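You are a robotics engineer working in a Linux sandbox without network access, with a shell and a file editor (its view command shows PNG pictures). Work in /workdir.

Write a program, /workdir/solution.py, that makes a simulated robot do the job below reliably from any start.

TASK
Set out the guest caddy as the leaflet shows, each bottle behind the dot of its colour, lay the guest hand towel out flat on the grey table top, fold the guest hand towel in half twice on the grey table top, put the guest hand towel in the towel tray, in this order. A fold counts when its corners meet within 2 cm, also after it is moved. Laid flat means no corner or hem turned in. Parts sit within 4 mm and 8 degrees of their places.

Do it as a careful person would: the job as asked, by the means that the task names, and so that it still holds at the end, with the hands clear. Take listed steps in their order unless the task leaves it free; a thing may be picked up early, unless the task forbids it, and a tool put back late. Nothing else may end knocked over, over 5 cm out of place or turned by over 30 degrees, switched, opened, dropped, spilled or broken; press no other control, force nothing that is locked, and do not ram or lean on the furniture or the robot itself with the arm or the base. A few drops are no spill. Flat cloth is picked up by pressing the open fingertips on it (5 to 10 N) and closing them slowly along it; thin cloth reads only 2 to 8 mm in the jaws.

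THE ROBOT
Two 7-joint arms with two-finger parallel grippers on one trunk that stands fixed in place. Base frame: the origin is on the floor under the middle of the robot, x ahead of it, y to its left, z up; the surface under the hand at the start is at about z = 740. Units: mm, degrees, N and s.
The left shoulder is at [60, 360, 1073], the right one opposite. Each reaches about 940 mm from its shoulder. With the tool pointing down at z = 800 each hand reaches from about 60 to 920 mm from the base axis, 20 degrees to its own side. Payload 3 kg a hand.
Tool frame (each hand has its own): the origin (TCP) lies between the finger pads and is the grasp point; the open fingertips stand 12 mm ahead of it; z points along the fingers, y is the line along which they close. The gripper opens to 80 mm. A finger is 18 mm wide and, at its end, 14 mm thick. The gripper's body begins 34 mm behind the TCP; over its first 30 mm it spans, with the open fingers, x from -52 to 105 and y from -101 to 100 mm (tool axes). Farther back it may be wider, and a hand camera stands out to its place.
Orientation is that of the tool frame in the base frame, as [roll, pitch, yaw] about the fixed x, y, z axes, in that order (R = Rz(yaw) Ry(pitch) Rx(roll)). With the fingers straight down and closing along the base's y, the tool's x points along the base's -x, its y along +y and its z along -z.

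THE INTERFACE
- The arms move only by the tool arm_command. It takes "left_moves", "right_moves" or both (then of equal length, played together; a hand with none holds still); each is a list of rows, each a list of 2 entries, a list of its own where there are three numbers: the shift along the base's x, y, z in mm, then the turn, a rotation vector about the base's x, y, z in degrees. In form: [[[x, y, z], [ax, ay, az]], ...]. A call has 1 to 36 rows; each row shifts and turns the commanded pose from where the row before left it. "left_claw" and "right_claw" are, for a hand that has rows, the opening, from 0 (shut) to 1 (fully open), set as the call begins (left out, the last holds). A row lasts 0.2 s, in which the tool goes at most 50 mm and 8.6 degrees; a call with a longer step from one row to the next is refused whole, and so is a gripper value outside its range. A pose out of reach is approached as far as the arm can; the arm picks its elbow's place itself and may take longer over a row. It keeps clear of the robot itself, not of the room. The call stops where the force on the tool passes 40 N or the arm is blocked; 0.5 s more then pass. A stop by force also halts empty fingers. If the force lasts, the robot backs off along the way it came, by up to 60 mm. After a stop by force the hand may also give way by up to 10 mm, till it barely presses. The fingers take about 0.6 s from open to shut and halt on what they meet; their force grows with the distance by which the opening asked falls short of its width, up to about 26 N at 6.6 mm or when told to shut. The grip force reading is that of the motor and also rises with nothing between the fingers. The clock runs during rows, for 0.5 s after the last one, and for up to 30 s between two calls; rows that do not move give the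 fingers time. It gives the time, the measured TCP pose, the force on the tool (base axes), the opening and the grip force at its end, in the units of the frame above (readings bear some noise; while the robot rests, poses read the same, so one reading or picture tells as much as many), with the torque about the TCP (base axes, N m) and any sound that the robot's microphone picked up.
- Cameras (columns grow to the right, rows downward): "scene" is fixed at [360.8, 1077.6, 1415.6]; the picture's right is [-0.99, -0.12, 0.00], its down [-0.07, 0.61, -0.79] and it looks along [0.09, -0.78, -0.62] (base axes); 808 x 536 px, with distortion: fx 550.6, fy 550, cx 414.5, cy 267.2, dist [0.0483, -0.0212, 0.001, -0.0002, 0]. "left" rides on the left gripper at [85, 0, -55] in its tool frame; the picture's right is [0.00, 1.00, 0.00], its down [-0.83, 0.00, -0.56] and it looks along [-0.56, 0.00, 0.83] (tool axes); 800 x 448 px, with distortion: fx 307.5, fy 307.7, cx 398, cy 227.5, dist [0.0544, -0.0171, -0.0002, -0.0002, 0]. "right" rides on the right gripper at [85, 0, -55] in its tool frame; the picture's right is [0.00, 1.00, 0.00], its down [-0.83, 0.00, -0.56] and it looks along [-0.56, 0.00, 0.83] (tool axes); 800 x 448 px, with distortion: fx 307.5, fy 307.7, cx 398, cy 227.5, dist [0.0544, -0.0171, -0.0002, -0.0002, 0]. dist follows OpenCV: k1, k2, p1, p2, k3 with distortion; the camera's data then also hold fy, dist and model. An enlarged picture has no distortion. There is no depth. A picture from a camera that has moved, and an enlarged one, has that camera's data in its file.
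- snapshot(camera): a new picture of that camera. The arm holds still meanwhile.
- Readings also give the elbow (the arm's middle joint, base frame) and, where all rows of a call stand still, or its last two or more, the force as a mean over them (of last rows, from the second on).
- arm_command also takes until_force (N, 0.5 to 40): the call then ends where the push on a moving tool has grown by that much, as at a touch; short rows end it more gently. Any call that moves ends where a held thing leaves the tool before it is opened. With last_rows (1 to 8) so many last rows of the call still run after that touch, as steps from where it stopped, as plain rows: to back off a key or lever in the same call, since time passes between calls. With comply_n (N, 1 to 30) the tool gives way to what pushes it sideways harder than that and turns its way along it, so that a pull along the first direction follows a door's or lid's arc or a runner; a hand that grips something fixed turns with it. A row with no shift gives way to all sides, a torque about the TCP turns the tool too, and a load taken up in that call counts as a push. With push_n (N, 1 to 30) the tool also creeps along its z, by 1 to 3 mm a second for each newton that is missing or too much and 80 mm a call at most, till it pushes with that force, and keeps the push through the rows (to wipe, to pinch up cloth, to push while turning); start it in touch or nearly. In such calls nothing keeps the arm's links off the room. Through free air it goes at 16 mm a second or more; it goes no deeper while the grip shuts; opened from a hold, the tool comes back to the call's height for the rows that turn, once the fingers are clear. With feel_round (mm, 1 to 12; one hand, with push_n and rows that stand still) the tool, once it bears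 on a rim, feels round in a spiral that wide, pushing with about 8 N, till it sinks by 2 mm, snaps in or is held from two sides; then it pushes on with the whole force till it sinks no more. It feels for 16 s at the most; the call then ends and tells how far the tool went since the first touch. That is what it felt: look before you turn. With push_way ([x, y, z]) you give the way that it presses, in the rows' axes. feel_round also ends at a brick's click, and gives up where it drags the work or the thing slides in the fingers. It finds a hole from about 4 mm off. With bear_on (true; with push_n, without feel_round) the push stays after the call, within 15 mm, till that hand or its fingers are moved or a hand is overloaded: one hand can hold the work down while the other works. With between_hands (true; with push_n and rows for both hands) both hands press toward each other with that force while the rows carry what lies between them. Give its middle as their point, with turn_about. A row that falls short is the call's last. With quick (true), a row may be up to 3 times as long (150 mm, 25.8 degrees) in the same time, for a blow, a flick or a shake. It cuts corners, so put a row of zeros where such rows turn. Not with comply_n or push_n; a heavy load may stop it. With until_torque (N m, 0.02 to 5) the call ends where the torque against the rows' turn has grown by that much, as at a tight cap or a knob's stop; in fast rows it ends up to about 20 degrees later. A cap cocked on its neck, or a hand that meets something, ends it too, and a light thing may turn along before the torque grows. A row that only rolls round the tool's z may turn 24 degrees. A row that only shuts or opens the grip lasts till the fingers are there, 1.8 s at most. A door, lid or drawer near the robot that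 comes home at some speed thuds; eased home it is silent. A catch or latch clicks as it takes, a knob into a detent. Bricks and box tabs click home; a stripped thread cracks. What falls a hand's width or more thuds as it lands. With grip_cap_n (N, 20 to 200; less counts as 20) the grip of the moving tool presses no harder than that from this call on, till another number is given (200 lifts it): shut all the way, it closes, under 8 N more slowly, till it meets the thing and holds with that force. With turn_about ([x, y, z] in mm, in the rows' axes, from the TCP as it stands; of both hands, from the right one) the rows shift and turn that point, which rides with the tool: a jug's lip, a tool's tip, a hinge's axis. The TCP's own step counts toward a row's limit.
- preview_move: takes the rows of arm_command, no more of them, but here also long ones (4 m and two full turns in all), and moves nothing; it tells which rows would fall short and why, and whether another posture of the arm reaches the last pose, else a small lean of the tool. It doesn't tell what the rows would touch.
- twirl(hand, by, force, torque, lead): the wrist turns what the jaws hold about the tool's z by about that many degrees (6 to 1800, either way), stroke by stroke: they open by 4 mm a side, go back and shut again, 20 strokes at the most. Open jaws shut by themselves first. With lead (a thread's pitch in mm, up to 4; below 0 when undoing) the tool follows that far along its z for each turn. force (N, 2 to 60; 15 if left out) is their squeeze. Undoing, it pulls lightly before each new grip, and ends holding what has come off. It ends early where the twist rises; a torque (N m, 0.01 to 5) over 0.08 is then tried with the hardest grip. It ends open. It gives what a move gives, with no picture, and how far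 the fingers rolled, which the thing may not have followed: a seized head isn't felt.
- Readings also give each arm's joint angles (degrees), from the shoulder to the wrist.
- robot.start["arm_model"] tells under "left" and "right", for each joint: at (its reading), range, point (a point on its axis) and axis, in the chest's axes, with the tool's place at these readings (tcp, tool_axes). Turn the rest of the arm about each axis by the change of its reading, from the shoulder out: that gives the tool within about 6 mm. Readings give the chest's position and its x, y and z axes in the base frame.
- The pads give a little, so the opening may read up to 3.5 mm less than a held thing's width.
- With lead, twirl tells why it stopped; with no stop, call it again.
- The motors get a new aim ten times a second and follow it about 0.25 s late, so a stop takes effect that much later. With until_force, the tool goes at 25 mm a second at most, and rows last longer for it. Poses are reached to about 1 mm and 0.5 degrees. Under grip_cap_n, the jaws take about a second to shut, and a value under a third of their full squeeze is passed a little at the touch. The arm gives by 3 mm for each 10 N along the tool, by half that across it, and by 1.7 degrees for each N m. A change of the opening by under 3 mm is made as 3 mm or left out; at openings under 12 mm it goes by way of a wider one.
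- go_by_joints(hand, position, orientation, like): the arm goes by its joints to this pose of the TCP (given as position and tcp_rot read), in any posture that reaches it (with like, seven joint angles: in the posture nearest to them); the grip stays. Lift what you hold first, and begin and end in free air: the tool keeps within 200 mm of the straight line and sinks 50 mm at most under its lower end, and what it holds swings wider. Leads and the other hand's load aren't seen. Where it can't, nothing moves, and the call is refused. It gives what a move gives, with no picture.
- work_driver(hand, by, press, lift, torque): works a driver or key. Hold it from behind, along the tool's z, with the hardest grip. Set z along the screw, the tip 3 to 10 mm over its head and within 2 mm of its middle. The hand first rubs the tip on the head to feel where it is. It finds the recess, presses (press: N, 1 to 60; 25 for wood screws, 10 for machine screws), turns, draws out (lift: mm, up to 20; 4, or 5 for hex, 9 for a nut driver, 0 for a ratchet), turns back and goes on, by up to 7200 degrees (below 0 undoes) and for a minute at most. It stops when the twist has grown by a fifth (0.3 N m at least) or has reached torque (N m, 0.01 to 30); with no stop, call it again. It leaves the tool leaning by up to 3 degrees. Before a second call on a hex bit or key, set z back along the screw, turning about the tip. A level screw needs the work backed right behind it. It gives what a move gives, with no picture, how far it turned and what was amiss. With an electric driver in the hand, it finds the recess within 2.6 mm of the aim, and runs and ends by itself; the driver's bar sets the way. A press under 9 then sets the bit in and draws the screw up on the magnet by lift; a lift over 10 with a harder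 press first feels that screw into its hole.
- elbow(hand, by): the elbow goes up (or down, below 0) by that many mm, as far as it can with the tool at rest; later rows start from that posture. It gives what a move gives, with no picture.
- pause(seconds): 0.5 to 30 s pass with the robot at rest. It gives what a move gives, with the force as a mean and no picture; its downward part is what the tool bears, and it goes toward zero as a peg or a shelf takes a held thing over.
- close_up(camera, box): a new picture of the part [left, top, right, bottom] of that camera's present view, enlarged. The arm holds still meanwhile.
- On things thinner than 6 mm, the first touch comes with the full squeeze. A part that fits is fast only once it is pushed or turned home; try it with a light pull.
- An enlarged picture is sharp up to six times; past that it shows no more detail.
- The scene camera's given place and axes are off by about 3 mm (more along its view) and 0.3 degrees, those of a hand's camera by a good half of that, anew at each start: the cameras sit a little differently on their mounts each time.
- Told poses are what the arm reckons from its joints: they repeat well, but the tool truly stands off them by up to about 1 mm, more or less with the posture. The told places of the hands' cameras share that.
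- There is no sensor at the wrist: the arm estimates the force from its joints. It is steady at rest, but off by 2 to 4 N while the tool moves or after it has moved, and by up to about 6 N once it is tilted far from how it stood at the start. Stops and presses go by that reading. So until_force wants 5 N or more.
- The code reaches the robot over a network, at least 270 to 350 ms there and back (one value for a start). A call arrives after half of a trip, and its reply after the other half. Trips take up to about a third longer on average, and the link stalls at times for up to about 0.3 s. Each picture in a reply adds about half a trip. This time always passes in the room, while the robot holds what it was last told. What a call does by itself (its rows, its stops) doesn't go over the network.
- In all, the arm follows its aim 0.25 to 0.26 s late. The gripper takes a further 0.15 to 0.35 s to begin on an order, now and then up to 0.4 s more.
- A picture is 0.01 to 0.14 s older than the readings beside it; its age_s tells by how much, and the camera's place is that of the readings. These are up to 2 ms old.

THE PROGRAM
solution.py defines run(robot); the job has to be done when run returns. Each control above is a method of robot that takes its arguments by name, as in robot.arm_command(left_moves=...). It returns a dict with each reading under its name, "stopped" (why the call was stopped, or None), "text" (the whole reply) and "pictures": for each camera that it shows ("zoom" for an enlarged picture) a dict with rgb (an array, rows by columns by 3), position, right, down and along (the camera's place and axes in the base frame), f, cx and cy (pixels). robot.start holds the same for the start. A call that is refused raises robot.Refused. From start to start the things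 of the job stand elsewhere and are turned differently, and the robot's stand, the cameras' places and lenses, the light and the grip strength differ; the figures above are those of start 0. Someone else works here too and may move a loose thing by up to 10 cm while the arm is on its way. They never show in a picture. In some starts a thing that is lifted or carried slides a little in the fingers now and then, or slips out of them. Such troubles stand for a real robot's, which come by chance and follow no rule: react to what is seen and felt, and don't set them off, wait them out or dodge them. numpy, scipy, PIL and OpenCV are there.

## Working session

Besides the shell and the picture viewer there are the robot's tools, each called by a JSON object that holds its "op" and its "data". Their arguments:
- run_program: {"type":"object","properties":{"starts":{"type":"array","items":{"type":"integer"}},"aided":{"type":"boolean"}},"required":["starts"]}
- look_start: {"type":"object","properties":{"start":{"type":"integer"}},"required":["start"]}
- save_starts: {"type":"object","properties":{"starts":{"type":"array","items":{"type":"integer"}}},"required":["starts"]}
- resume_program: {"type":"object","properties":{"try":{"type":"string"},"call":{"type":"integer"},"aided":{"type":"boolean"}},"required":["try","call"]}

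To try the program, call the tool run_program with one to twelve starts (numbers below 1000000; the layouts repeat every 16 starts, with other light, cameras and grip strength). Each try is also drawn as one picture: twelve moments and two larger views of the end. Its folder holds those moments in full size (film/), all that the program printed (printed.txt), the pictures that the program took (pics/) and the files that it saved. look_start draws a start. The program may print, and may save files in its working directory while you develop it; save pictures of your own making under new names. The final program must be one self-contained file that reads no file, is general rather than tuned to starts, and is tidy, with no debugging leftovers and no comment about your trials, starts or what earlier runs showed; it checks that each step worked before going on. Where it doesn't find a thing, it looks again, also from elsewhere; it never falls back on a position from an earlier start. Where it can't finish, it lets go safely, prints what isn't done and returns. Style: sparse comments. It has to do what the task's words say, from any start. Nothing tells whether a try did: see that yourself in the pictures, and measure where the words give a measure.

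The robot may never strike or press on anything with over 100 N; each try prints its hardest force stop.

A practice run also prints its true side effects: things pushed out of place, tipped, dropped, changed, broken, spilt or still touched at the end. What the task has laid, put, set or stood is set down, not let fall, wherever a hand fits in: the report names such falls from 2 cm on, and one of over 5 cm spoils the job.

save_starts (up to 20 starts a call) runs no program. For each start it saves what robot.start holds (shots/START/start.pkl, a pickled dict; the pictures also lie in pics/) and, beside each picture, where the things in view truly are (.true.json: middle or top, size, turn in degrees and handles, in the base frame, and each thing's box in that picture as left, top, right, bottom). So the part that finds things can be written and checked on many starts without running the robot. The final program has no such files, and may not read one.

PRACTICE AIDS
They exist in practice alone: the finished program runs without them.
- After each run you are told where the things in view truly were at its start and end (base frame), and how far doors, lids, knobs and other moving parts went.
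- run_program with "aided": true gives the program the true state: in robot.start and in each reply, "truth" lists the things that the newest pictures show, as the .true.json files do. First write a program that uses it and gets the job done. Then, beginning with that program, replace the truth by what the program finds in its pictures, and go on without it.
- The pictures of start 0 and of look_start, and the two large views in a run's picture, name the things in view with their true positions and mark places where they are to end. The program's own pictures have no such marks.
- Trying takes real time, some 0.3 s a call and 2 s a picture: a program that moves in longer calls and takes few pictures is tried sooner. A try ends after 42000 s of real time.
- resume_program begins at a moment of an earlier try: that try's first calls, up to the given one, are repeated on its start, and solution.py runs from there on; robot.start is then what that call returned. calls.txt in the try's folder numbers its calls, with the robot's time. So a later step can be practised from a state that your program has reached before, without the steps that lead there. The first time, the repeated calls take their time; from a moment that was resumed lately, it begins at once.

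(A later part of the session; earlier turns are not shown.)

View /workdir/dev/a.png

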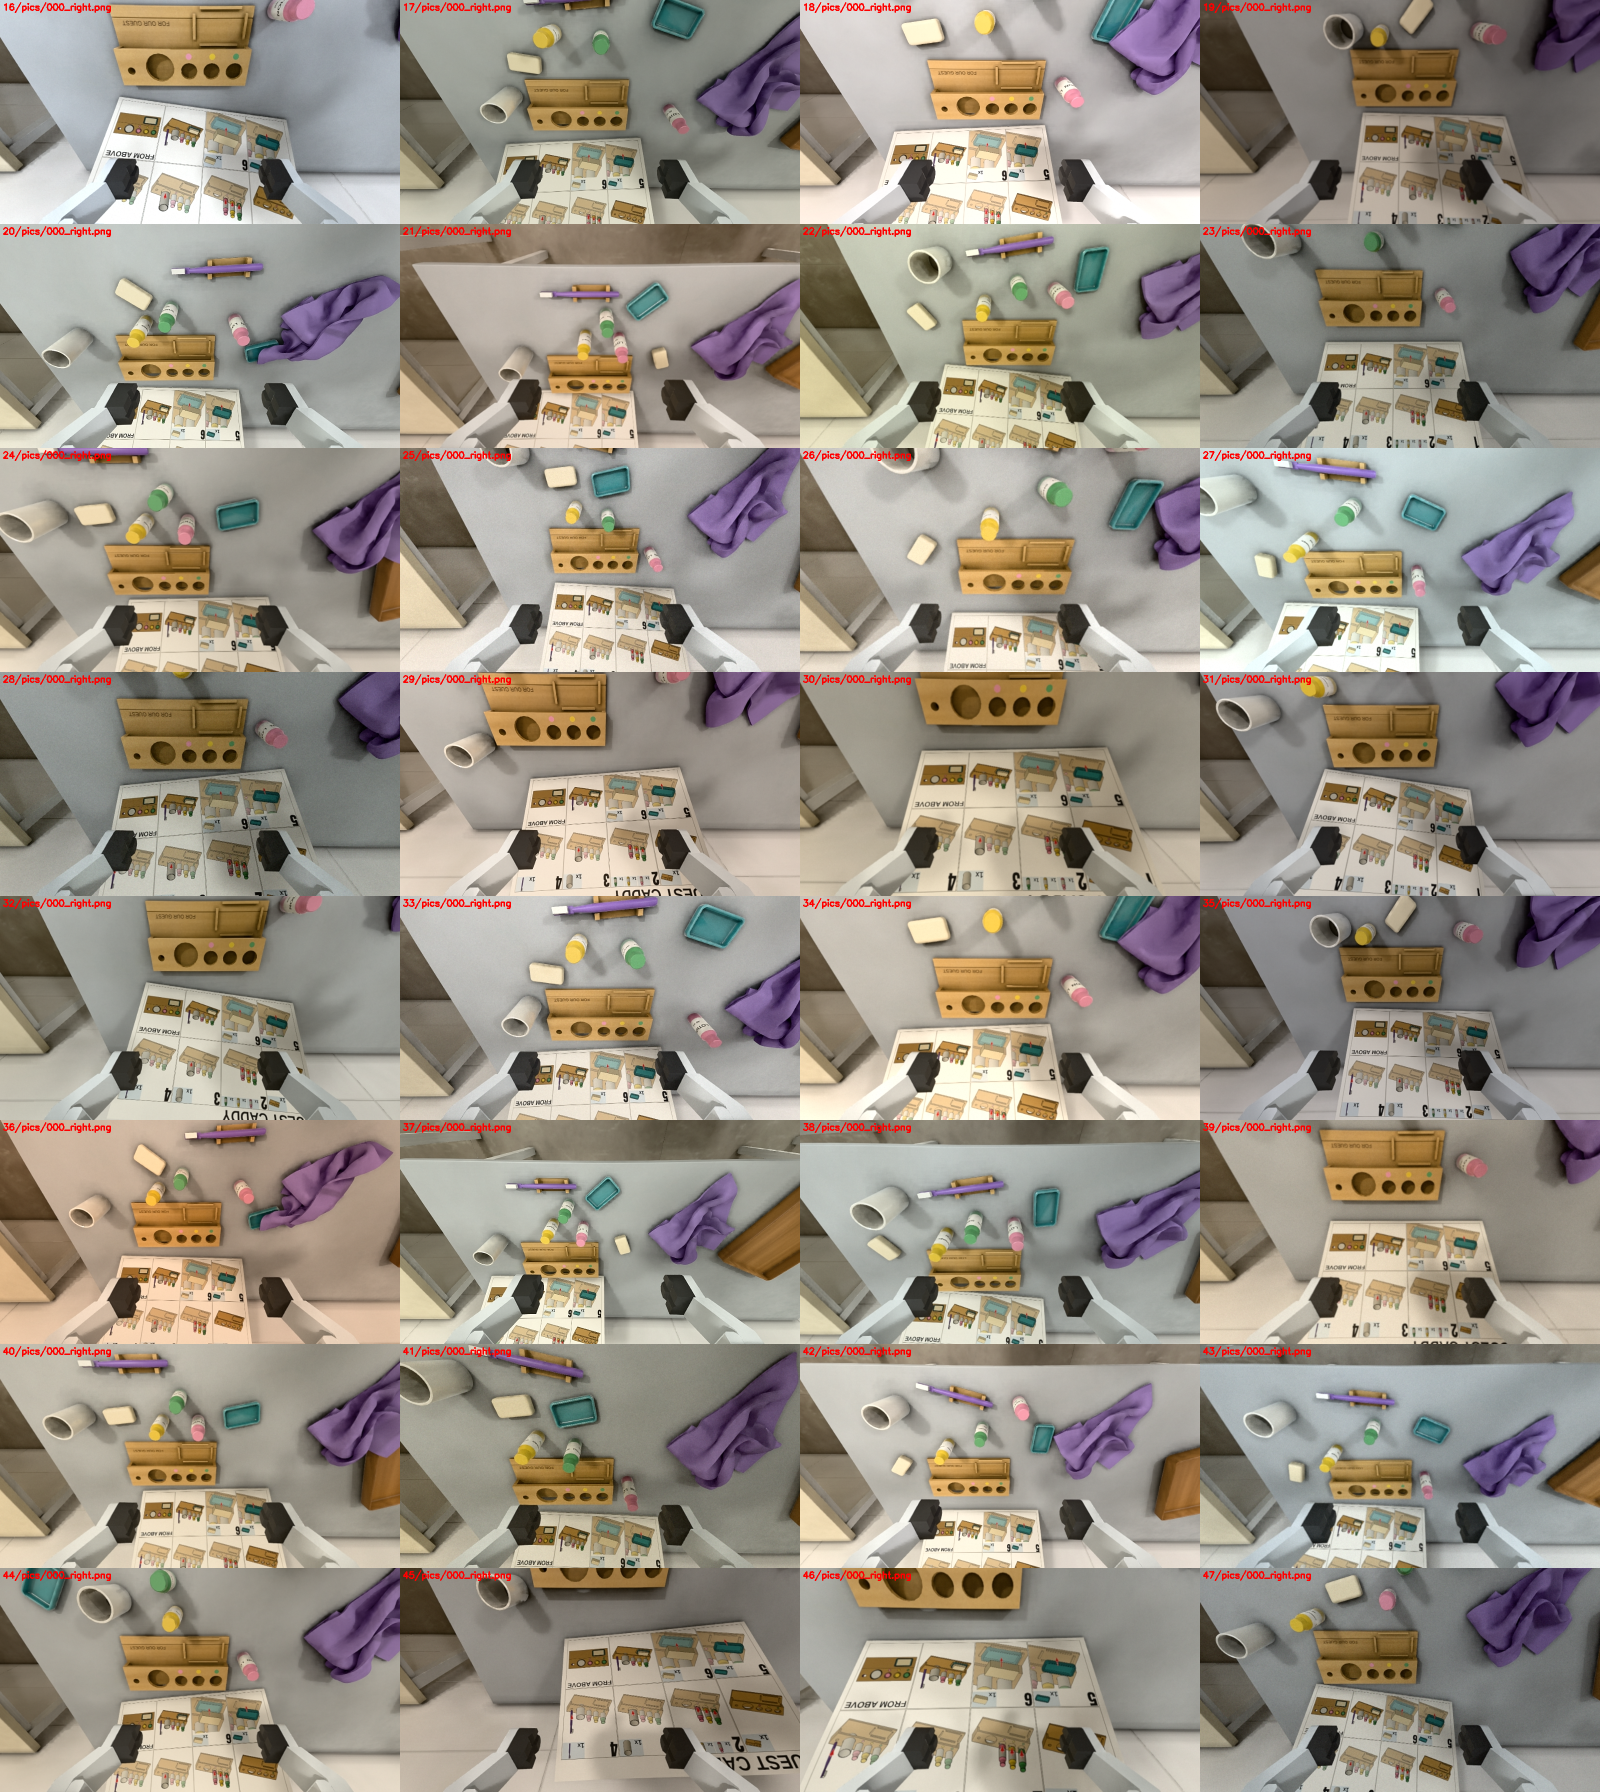

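```bash
cd /workdir; ls; ls dev runs | head -80; cat dev/lib1.py; cat dev/e5.py
```

```text
dev
pics
runs
shots
solution.py
start0
dev:
a.png
b.png
cam.py
e1.py
e2.py
e3.py
e4.py
e5.py
layouts.py
lib0.py
lib1.py
mont.py
sig.py

runs:
002_start7
003_start7
004_start7
005_start0
005_start3
006_start1
006_start10
006_start11
006_start13
006_start14
006_start3
006_start6
006_start7
006_start9
007_start11
007_start22
007_start25
007_start27
007_start38
007_start43
007_start54
007_start59
007_start6
007_start9
import math, time, pickle
import numpy as np
import cv2
from scipy.spatial.transform import Rotation as Rot
A=lambda *v: np.array(v[0] if len(v)==1 else v,float)
CAMP=A(85,0,-55)
Z=[[0,0,0],[0,0,0]]
FLIP=np.diag([-1.,1,-1])
def frame(p): return Rot.from_euler('ZYX',p[3:6],degrees=True).as_matrix()@FLIP
def wrap(a,mid=0,span=360): return (a-mid+span/2)%span-span/2+mid
def unit(v): return v/np.linalg.norm(v)
def heading(v): return math.degrees(math.atan2(v[1],v[0]))
def dirv(a): return A(math.cos(math.radians(a)),math.sin(math.radians(a)))
def P(xy,z,yaw=0,pitch=0,roll=0): return A(xy[0],xy[1],z,yaw,pitch,roll)
def up(p,dz): return p+A(0,0,dz,0,0,0)
def campose(xy,z,yaw=0,pitch=0,roll=0):
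    p=P(xy,z,yaw,pitch,roll); p[:3]-=frame(p)@CAMP; return p
SH={'left':A(60,360,1073),'right':A(60,-360,1073)}
def stretch(h,p):
    z=frame(p)[:,2]; d=SH[h]-(p[:3]-207*z); a=d@z
    return math.hypot(a,math.sqrt(d@d-a*a)-88)
def goodyaw(h,xy,yaw,span=360):
    az=heading(A(xy[:2])-SH[h][:2]); return wrap(yaw,az+(45 if h=='right' else -45),span)
STD={'stopped','text','t','truth','pictures','chest position','chest axes'}
class Bot:
    def __init__(s,robot):
        s.r=robot; s.last=robot.start; s.yaw={'left':0,'right':0}; s.truth=robot.start.get('truth'); s.t0=time.time()
    def pose(s,h):
        e=Rot.from_matrix(Rot.from_euler('xyz',s.last[h+'_tcp_rot'],degrees=True).as_matrix()@FLIP).as_euler('ZYX',degrees=True)
        e[0]=wrap(e[0],s.yaw[h]); return np.r_[s.last[h+'_position'],e]
    def cmd(s,**k):
        s.last=l=s.r.arm_command(**k)
        if l['stopped']: print('  STOP',l['t'],l['stopped'][:150])
        for a in l:
            if a not in STD and not a.startswith(('left_','right_')) and 'joints allow' not in a: print('  NOTE',l['t'],a,l[a])
        return l
    def rows(s,ways,step=45,turn=8,n=1):
        cur={h:s.pose(h) for h in ways}; out={h:[] for h in ways}; yaws={h:[] for h in ways}
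        for i in range(len(next(iter(ways.values())))):
            m=n
            for h in ways:
                d=ways[h][i]-cur[h]; m=max(m,math.ceil(np.linalg.norm(d[:3])/step),math.ceil(np.abs(d[3:]).sum()/turn))
            for h in ways:
                q=np.linspace(cur[h],ways[h][i],m+1)
                for a,b in zip(q,q[1:]):
                    out[h].append([(b-a)[:3].tolist(),Rot.from_matrix(frame(b)@frame(a).T).as_rotvec(degrees=True).tolist()]); yaws[h].append(b[3])
                cur[h]=ways[h][i]
        return out,yaws
    def go(s,ways,step=45,turn=8,claw=None,n=1,**k):
        ways={h:(w if isinstance(w,list) else [w]) for h,w in ways.items()}
        rows,yaws=s.rows(ways,step,turn,n); N=len(next(iter(rows.values())))
        for i in range(0,N,36):
            a={h+'_moves':r[i:i+36] for h,r in rows.items()}
            if claw is not None: a.update({h+'_claw':claw/80 for h in ways})
            s.cmd(**a,**k)
            for h in ways: s.yaw[h]=yaws[h][i:i+36][-1]
            if s.last['stopped']: break
        err=max(np.linalg.norm(s.pose(h)[:3]-w[-1][:3]) for h,w in ways.items())
        if err>5 and not k: print('  SHORT',s.last['t'],round(err),{h:(s.pose(h).round(),w[-1].round(),s.last[h+'_joint angles']) for h,w in ways.items()})
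        return err<5
    def move(s,h,*w,**k): return s.go({h:list(w)},**k)
    def preview(s,ways):
        rows,_=s.rows(ways,step=400,turn=45)
        return s.r.preview_move(**{h+'_moves':r for h,r in rows.items()})['text']
    def still(s,hs,n=1,gap=None,**k):
        if isinstance(hs,str): hs=[hs]
        a={}
        for h in hs:
            a[h+'_moves']=[Z]*n
            if gap is not None: a[h+'_claw']=gap/80
        return s.cmd(**a,**k)
    def snap(s,c):
        r=s.r.snapshot(camera=c); s.truth=r.get('truth'); return r['pictures'][c]
    def zoom(s,c,box):
        r=s.r.close_up(camera=c,box=[int(v) for v in box]); s.truth=r.get('truth'); return r['pictures']['zoom']
    def thing(s,name,src=None):
        for t in (src or s.truth or []):
            if t['name']==name and 'centre' in t: return t
    def show(s,h,tag=''):
        l=s.last; print(tag,h,l['t'],s.pose(h).round(1).tolist(),'F',l[h+'_contact_force'],'gap',l[h+'_finger_gap'],l[h+'_grip_force'])
    def tw(s,tag):
        t=s.thing('guest hand towel'); print(tag,round(time.time()-s.t0),s.last['t'],t and (np.int32(t['own_corners']).tolist(),t['lies_open'],t['top_z'])); return t
def layout(robot):
    import builtins
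    t=[t for t in robot.start['truth'] if t['name']=='guest hand towel'][0]['centre']
    return int(np.argmin([np.hypot(t[0]-x,t[1]-y) for x,y in [(465,258),(665,56),(534,-11),(467,102),(595,-6),(586,-165),(559,25),(560,168),(535,144),(541,-4),(576,-14),(600,-21),(524,149),(417,142),(445,213),(552,33)]]))
def print(*a):
    with open('log.txt','a') as f: f.write(' '.join(map(str,a))+'\n')
np.set_printoptions(suppress=True,precision=1,linewidth=200)
import random
def pinch(b,h,c,bis,gap=60,inset=25,force=7,mode='plain',across=0):
    p=P(c[:2]+dirv(bis)*inset,761,goodyaw(h,c,bis+across,180 if across else 360))
    b.move(h,up(p,50),p,claw=gap)
    b.still(h,2,push_n=force); z=b.pose(h)[2]
    if mode=='plain': b.still(h,4,gap=0,push_n=force,grip_cap_n=200)
    elif mode=='cap': b.still(h,7,gap=0,push_n=force,grip_cap_n=20)
    elif mode=='step':
        for g in (gap*.7,gap*.4): b.still(h,1,gap=g,push_n=force,grip_cap_n=200)
        b.still(h,3,gap=0,push_n=force)
    elif mode=='nopush': b.still(h,2,gap=0,grip_cap_n=200)
    g=b.last[h+'_finger_gap']
    print('PINCH',h,dict(gap=gap,inset=inset,force=force,mode=mode,across=across),'z',z.round(1),b.pose(h)[2].round(1),'->',g,b.last[h+'_grip_force'],b.last[h+'_contact_force'])
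    return g>1,p
def variant():
    return dict(gap=random.choice([45,60,80]),inset=random.choice([18,26,36]),force=random.choice([6,10]),mode=random.choice(['plain','cap','step','cap']))
def run(robot):
    L=layout(robot); random.seed()
    b=Bot(robot); tab=[t for t in robot.start['truth'] if t['name']=='grey table top'][0]['top']
    t=b.tw('start'); m=A(t['centre'][:2]); C=A(t['own_corners'])[:,:2]
    yc={9:20,6:15,11:-25,1:60,0:200,7:115,10:40}[L]; x0=max(tab[0]-340+30,370)
    look=campose((x0+130,yc),1170,0,22)
    b.go({'left':P((420,480),1050),'right':P((500,-100),950)})
    ok,p=pinch(b,'right',C[3],heading(m-C[3]),40,20,6)
    q=P((x0+50,yc-135),760,45)
    b.move('right',up(p,60),(p+q)/2+A(40,0,110,0,0,0),up(q,50)+A(25,25,0,0,0,0),q,step=30)
    b.move('left',P((x0+120,yc+170),950,-45))
    for k in range(5):
        b.snap('left'); t=b.tw('dragged'); C=A(t['own_corners'])[:,:2]; hem=heading(C[2]-C[3])
        ok,p=pinch(b,'left',C[2],hem-135,**variant())
        if ok: break
        b.move('left',up(p,100),claw=80)
    else: return
    def pair(x,z,w,yaw): return {'left':P((x,yc+w),z,-yaw,0,0),'right':P((x,yc-w),z,yaw,0,0)}
    def path(*ps): return {h:[p[h] for p in ps] for h in ps[0]}
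    b.go({h:up(b.pose(h),60) for h in SH})
    xs=min(x0+370,720); w=128
    b.go(path(pair((x0+xs)/2+60,1020,115,60),pair(xs,1160,w,70)),step=35); b.snap('left'); b.tw('up'); b.show('left'); b.show('right')
    b.go(path(pair(xs-40,1110,w,70),pair(x0+60,800,w,50),pair(x0+10,760,w,45)),step=30)
    b.still(['left','right'],3,gap=40)
    b.go({h:up(b.pose(h),100) for h in SH})
    b.go({'left':look,'right':P((420,yc-400),1000)},claw=80); b.snap('left'); t=b.tw('end')
    if t['lies_open']<.7: return
    for i in (1,2,0,3):
        C=A(t['own_corners'])[:,:2]; h='left'
        if i in(0,3):
            h='right'
            if i==0: b.move('left',P((420,480),1050))
        bis=heading(unit(C[i-1]-C[i])+unit(C[(i+1)%4]-C[i]))
        for k in range(2):
            ok,p=pinch(b,h,C[i],wrap(bis,0,180) if 0 else bis,**variant())
            b.move(h,up(p,40)+np.r_[dirv(bis)*10,0,0,0,0]); b.snap(h); b.tw('lifted'); b.show(h)
            if ok: break
        b.move(h,p); b.still(h,2,gap=40); b.move(h,up(p,130),claw=80); b.snap(h); t=b.tw('released')
```

```bash
cd /workdir; cat dev/cam.py dev/layouts.py dev/mont.py; head -c 600 dev/sig.py; cat shots/0/pics/*scene.true.json | head -c 5000
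```

```text
import json,cv2,numpy as np
A=np.array
def load(f):
    p=json.load(open(f[:-4]+'.json')); p={k:(A(v) if isinstance(v,list) else v) for k,v in p.items()}
    p['rgb']=cv2.imread(f)[:,:,::-1].copy(); return p
def K(p): return A([[p['f'],0,p['cx']],[0,p.get('fy',p['f']),p['cy']],[0,0,1]]),p.get('dist',np.zeros(5))
def ray(p,uv):
    k,d=K(p); n=cv2.undistortPoints(A(uv,float).reshape(-1,1,2),k,d).reshape(-1,2)
    return n[:,:1]*p['right']+n[:,1:]*p['down']+p['along']
def onz(p,uv,z):
    r=ray(p,uv); return p['position']+r*((z-p['position'][2])/r[:,2:])
def tri(ps,uvs):
    M=np.zeros((3,3));b=np.zeros(3)
    for p,uv in zip(ps,uvs):
        r=ray(p,uv)[0]; r/=np.linalg.norm(r); Q=np.eye(3)-np.outer(r,r); M+=Q; b+=Q@p['position']
    return np.linalg.solve(M,b)
import json,glob,numpy as np,cv2,pickle
def things(s):
    T={}
    for f in glob.glob(f'/workdir/shots/{s}/pics/*.true.json'):
        for t in json.load(open(f))['things']:
            if t['name']=='towel tray' and 'top' in t: continue
            T[t['name']]=t
    tb=T['grey table top']['top']
    T.setdefault('guest caddy',dict(centre=[tb[0]-46,tb[1]-360,757],size=[250,134,34],yaw=-90))
    return T
def rect(c,sz,yaw):
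    a=np.radians(yaw); u=np.array([np.cos(a),np.sin(a)]); v=np.array([-u[1],u[0]])
    return np.array([np.array(c[:2])+u*sz[0]/2*i+v*sz[1]/2*j for i,j in((1,1),(1,-1),(-1,-1),(-1,1))])
if __name__=='__main__':
    ims=[]
    for s in range(16):
        T=things(s); im=np.full((380,500,3),255,np.uint8)
        P=lambda p:np.int32(np.c_[250-np.array(p).reshape(-1,2)[:,1]/3.2,370-np.array(p).reshape(-1,2)[:,0]/3.2])
        for n,t in T.items():
            if 'towel' in n and 'hand' in n:
                cv2.polylines(im,[P(np.array(t['corners'])[:,:2])],True,(200,0,200))
                for k,c in enumerate(t['own_corners']): cv2.putText(im,str(k),tuple(map(int,P(c[:2])[0]+[-3,4])),0,0.4,(200,0,200))
                continue
            c=t.get('centre',t.get('top')); sz=t['size']; yaw=t['yaw']
            if n=='guest toothbrush': sz=[12,168]
            cv2.polylines(im,[P(rect(c,sz,yaw))],True,(0,0,0))
        for y in(360,-360):
            c=tuple(map(int,P([60,y])[0])); cv2.circle(im,c,3,(255,0,0),-1); cv2.circle(im,c,int(320/3.2),(255,150,150)); cv2.circle(im,c,int(820/3.2),(255,150,150))
        cv2.putText(im,str(s),(5,20),0,0.7,(0,0,255),2); im[0]=im[:,0]=0; ims.append(im)
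    cv2.imwrite('/workdir/dev/a.png',np.vstack([np.hstack(ims[i:i+4]) for i in range(0,16,4)]))
import sys,cv2,numpy as np
out=sys.argv[1]; cols=int(sys.argv[2]); sc=float(sys.argv[3]); fs=sys.argv[4:]
ims=[cv2.imread(f) for f in fs]
h=max(i.shape[0] for i in ims); w=max(i.shape[1] for i in ims)
rows=(len(ims)+cols-1)//cols
M=np.zeros((rows*h,cols*w,3),np.uint8)
for k,i in enumerate(ims):
    i=i.copy(); cv2.putText(i,'/'.join(fs[k].split('/')[-3:])[-36:],(5,20),0,0.6,(0,0,255),2)
    M[k//cols*h:k//cols*h+i.shape[0],k%cols*w:k%cols*w+i.shape[1]]=i
cv2.imwrite(out,cv2.resize(M,None,fx=sc,fy=sc,interpolation=cv2.INTER_AREA))
SIG={0: [444.4, 276.2, 1019.1, 360.8, 1077.6, 1415.6], 1: [591.2, 135.8, 991.4, -16.3, -1150.5, 2233.5], 2: [643.4, 230.1, 1066.9, 46.3, 745.0, 1418.1], 3: [627.1, 292.2, 1084.5, 93.4, 928.7, 1463.2], 4: [614.5, 220.4, 1076.8, -300.1, -1102.4, 2139.9], 5: [540.8, 10.1, 1088.8, 361.0, -1144.1, 1440.8], 6: [584.5, 122.6, 1047.7, -140.4, -844.9, 1877.1], 7: [605.1, 333.6, 1051.1, 223.0, 254.8, 1908.3], 8: [601.3, 258.6, 1071.0, 104.9, 798.9, 1498.5], 9: [642.1, 154.4, 1021.5, 111.8, -753.3, 1590.1], 10: [594.2, 105.4, 987.7, -7.7, -1265.9, 2182.3], 11: [603.5, 109.6, 992.2, 287.1, -1125.8, 1128.8{"time_s": 0.0, "things": [{"name": "guest shampoo bottle", "centre": [392.0, -57.0, 786.0], "size": [30.0, 30.0, 92.0], "yaw": -105.0, "tilt": 0, "foot_top_z": [740.0, 832.0], "box": [453, 160, 467, 201]}, {"name": "guest conditioner bottle", "centre": [401.0, -124.0, 786.0], "size": [30.0, 30.0, 92.0], "yaw": -81.0, "tilt": 0, "foot_top_z": [740.0, 832.0], "box": [452, 147, 466, 185]}, {"name": "guest lotion bottle", "centre": [530.0, 4.0, 786.0], "size": [30.0, 30.0, 92.0], "yaw": 49.0, "tilt": 0, "foot_top_z": [740.0, 832.0], "box": [391, 170, 405, 210]}, {"name":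 "guest beaker", "centre": [419.0, -332.0, 783.0], "size": [52.0, 52.0, 85.0], "yaw": 76.0, "tilt": 0, "foot_top_z": [740.0, 825.0], "box": [446, 112, 467, 150]}, {"name": "guest soap dish", "centre": [416.0, -207.0, 748.0], "size": [84.0, 50.0, 16.0], "yaw": -90.0, "tilt": 0, "foot_top_z": [740.0, 756.0], "box": [443, 154, 454, 174]}, {"name": "guest soap", "centre": [389.0, 15.0, 751.0], "size": [66.0, 36.0, 22.0], "yaw": -128.0, "tilt": 0, "foot_top_z": [740.0, 762.0], "box": [445, 198, 474, 221]}, {"name": "guest toothbrush", "centre": [327.0, -206.0, 761.0], "size": [18.0, 12.0, 168.0], "yaw": -6.0, "tilt": 90, "foot_top_z": [751.0, 771.0], "box": [483, 145, 494, 180]}, {"name": "guest hand towel", "centre": [465.0, 258.0, 761.0], "corners": [[436.0, 146.0, 758.0], [581.0, 245.0, 743.0], [485.0, 374.0, 745.0], [307.0, 329.0, 744.0]], "top_z": 809.0, "own_corners": [[486.0, 194.0, 743.0], [562.0, 260.0, 743.0], [552.0, 345.0, 743.0], [307.0, 329.0, 744.0]], "lies_open": 0.29, "box": [355, 236, 496, 319]}, {"name": "grey table top", "top": [638.0, 200.0, 740.0], "size": [1400.0, 680.0], "yaw": -90.0}, {"name": "towel tray", "top": [495.0, 592.0, 746.0], "size": [206.0, 276.0], "yaw": -86.0}, {"name": "toothbrush rest", "centre": [331.0, -182.0, 749.0], "size": [80.0, 32.0, 18.0], "yaw": -96.0, "tilt": 0, "foot_top_z": [740.0, 758.0], "box": [479, 159, 495, 181]}, {"name": "guest caddy", "centre": [592.0, -160.0, 757.0], "size": [250.0, 134.0, 34.0], "yaw": -90.0, "tilt": 0, "foot_top_z": [740.0, 774.0], "box": [346, 137, 413, 198]}, {"name": "towel tray", "centre": [495.0, 592.0, 757.0], "size": [220.0, 290.0, 35.0], "yaw": -86.0, "tilt": 0, "foot_top_z": [740.0, 775.0], "box": [244, 346, 468, 494]}]}
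```

View /workdir/start0/pics/000_scene.png

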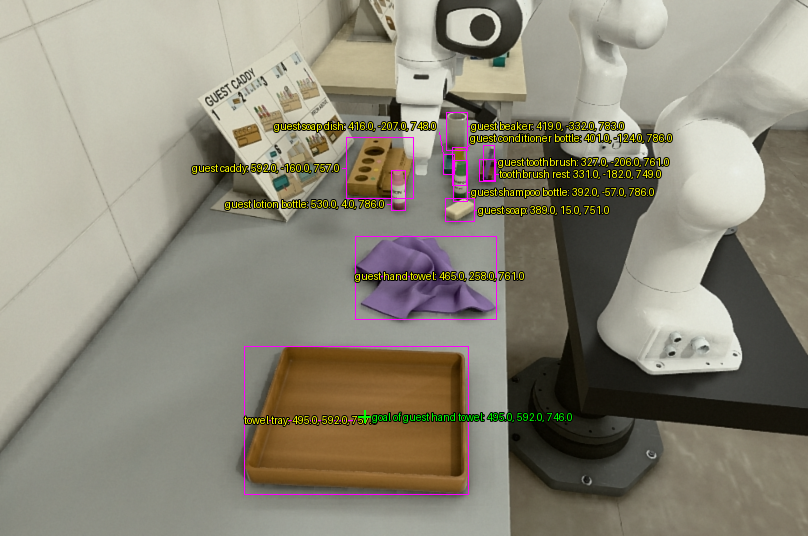

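View /workdir/start0/pics/000_right.png

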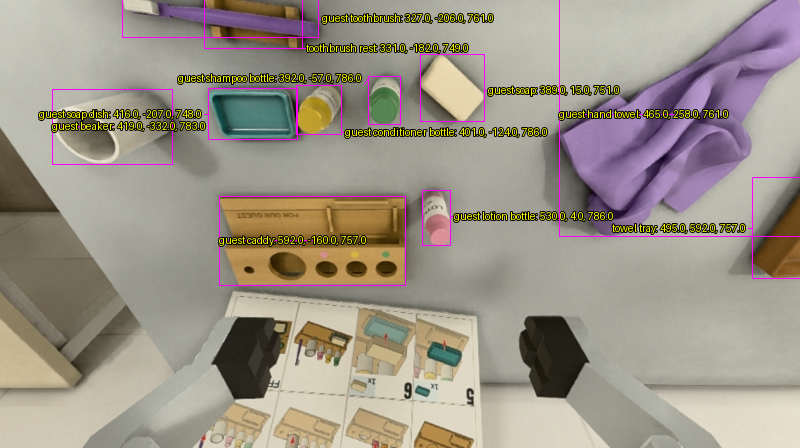

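```bash
cd /workdir; python dev/layouts.py; ls runs/007_start6 runs/007_start6/pics | head -40
```

```text
runs/007_start6:
calls.txt
film
film.png
log.txt
pics
printed.txt
solution.py

runs/007_start6/pics:
000_left.json
000_left.png
000_right.json
000_right.png
000_scene.json
000_scene.png
010_left.json
010_left.png
017_left.json
017_left.png
024_left.json
024_left.png
```

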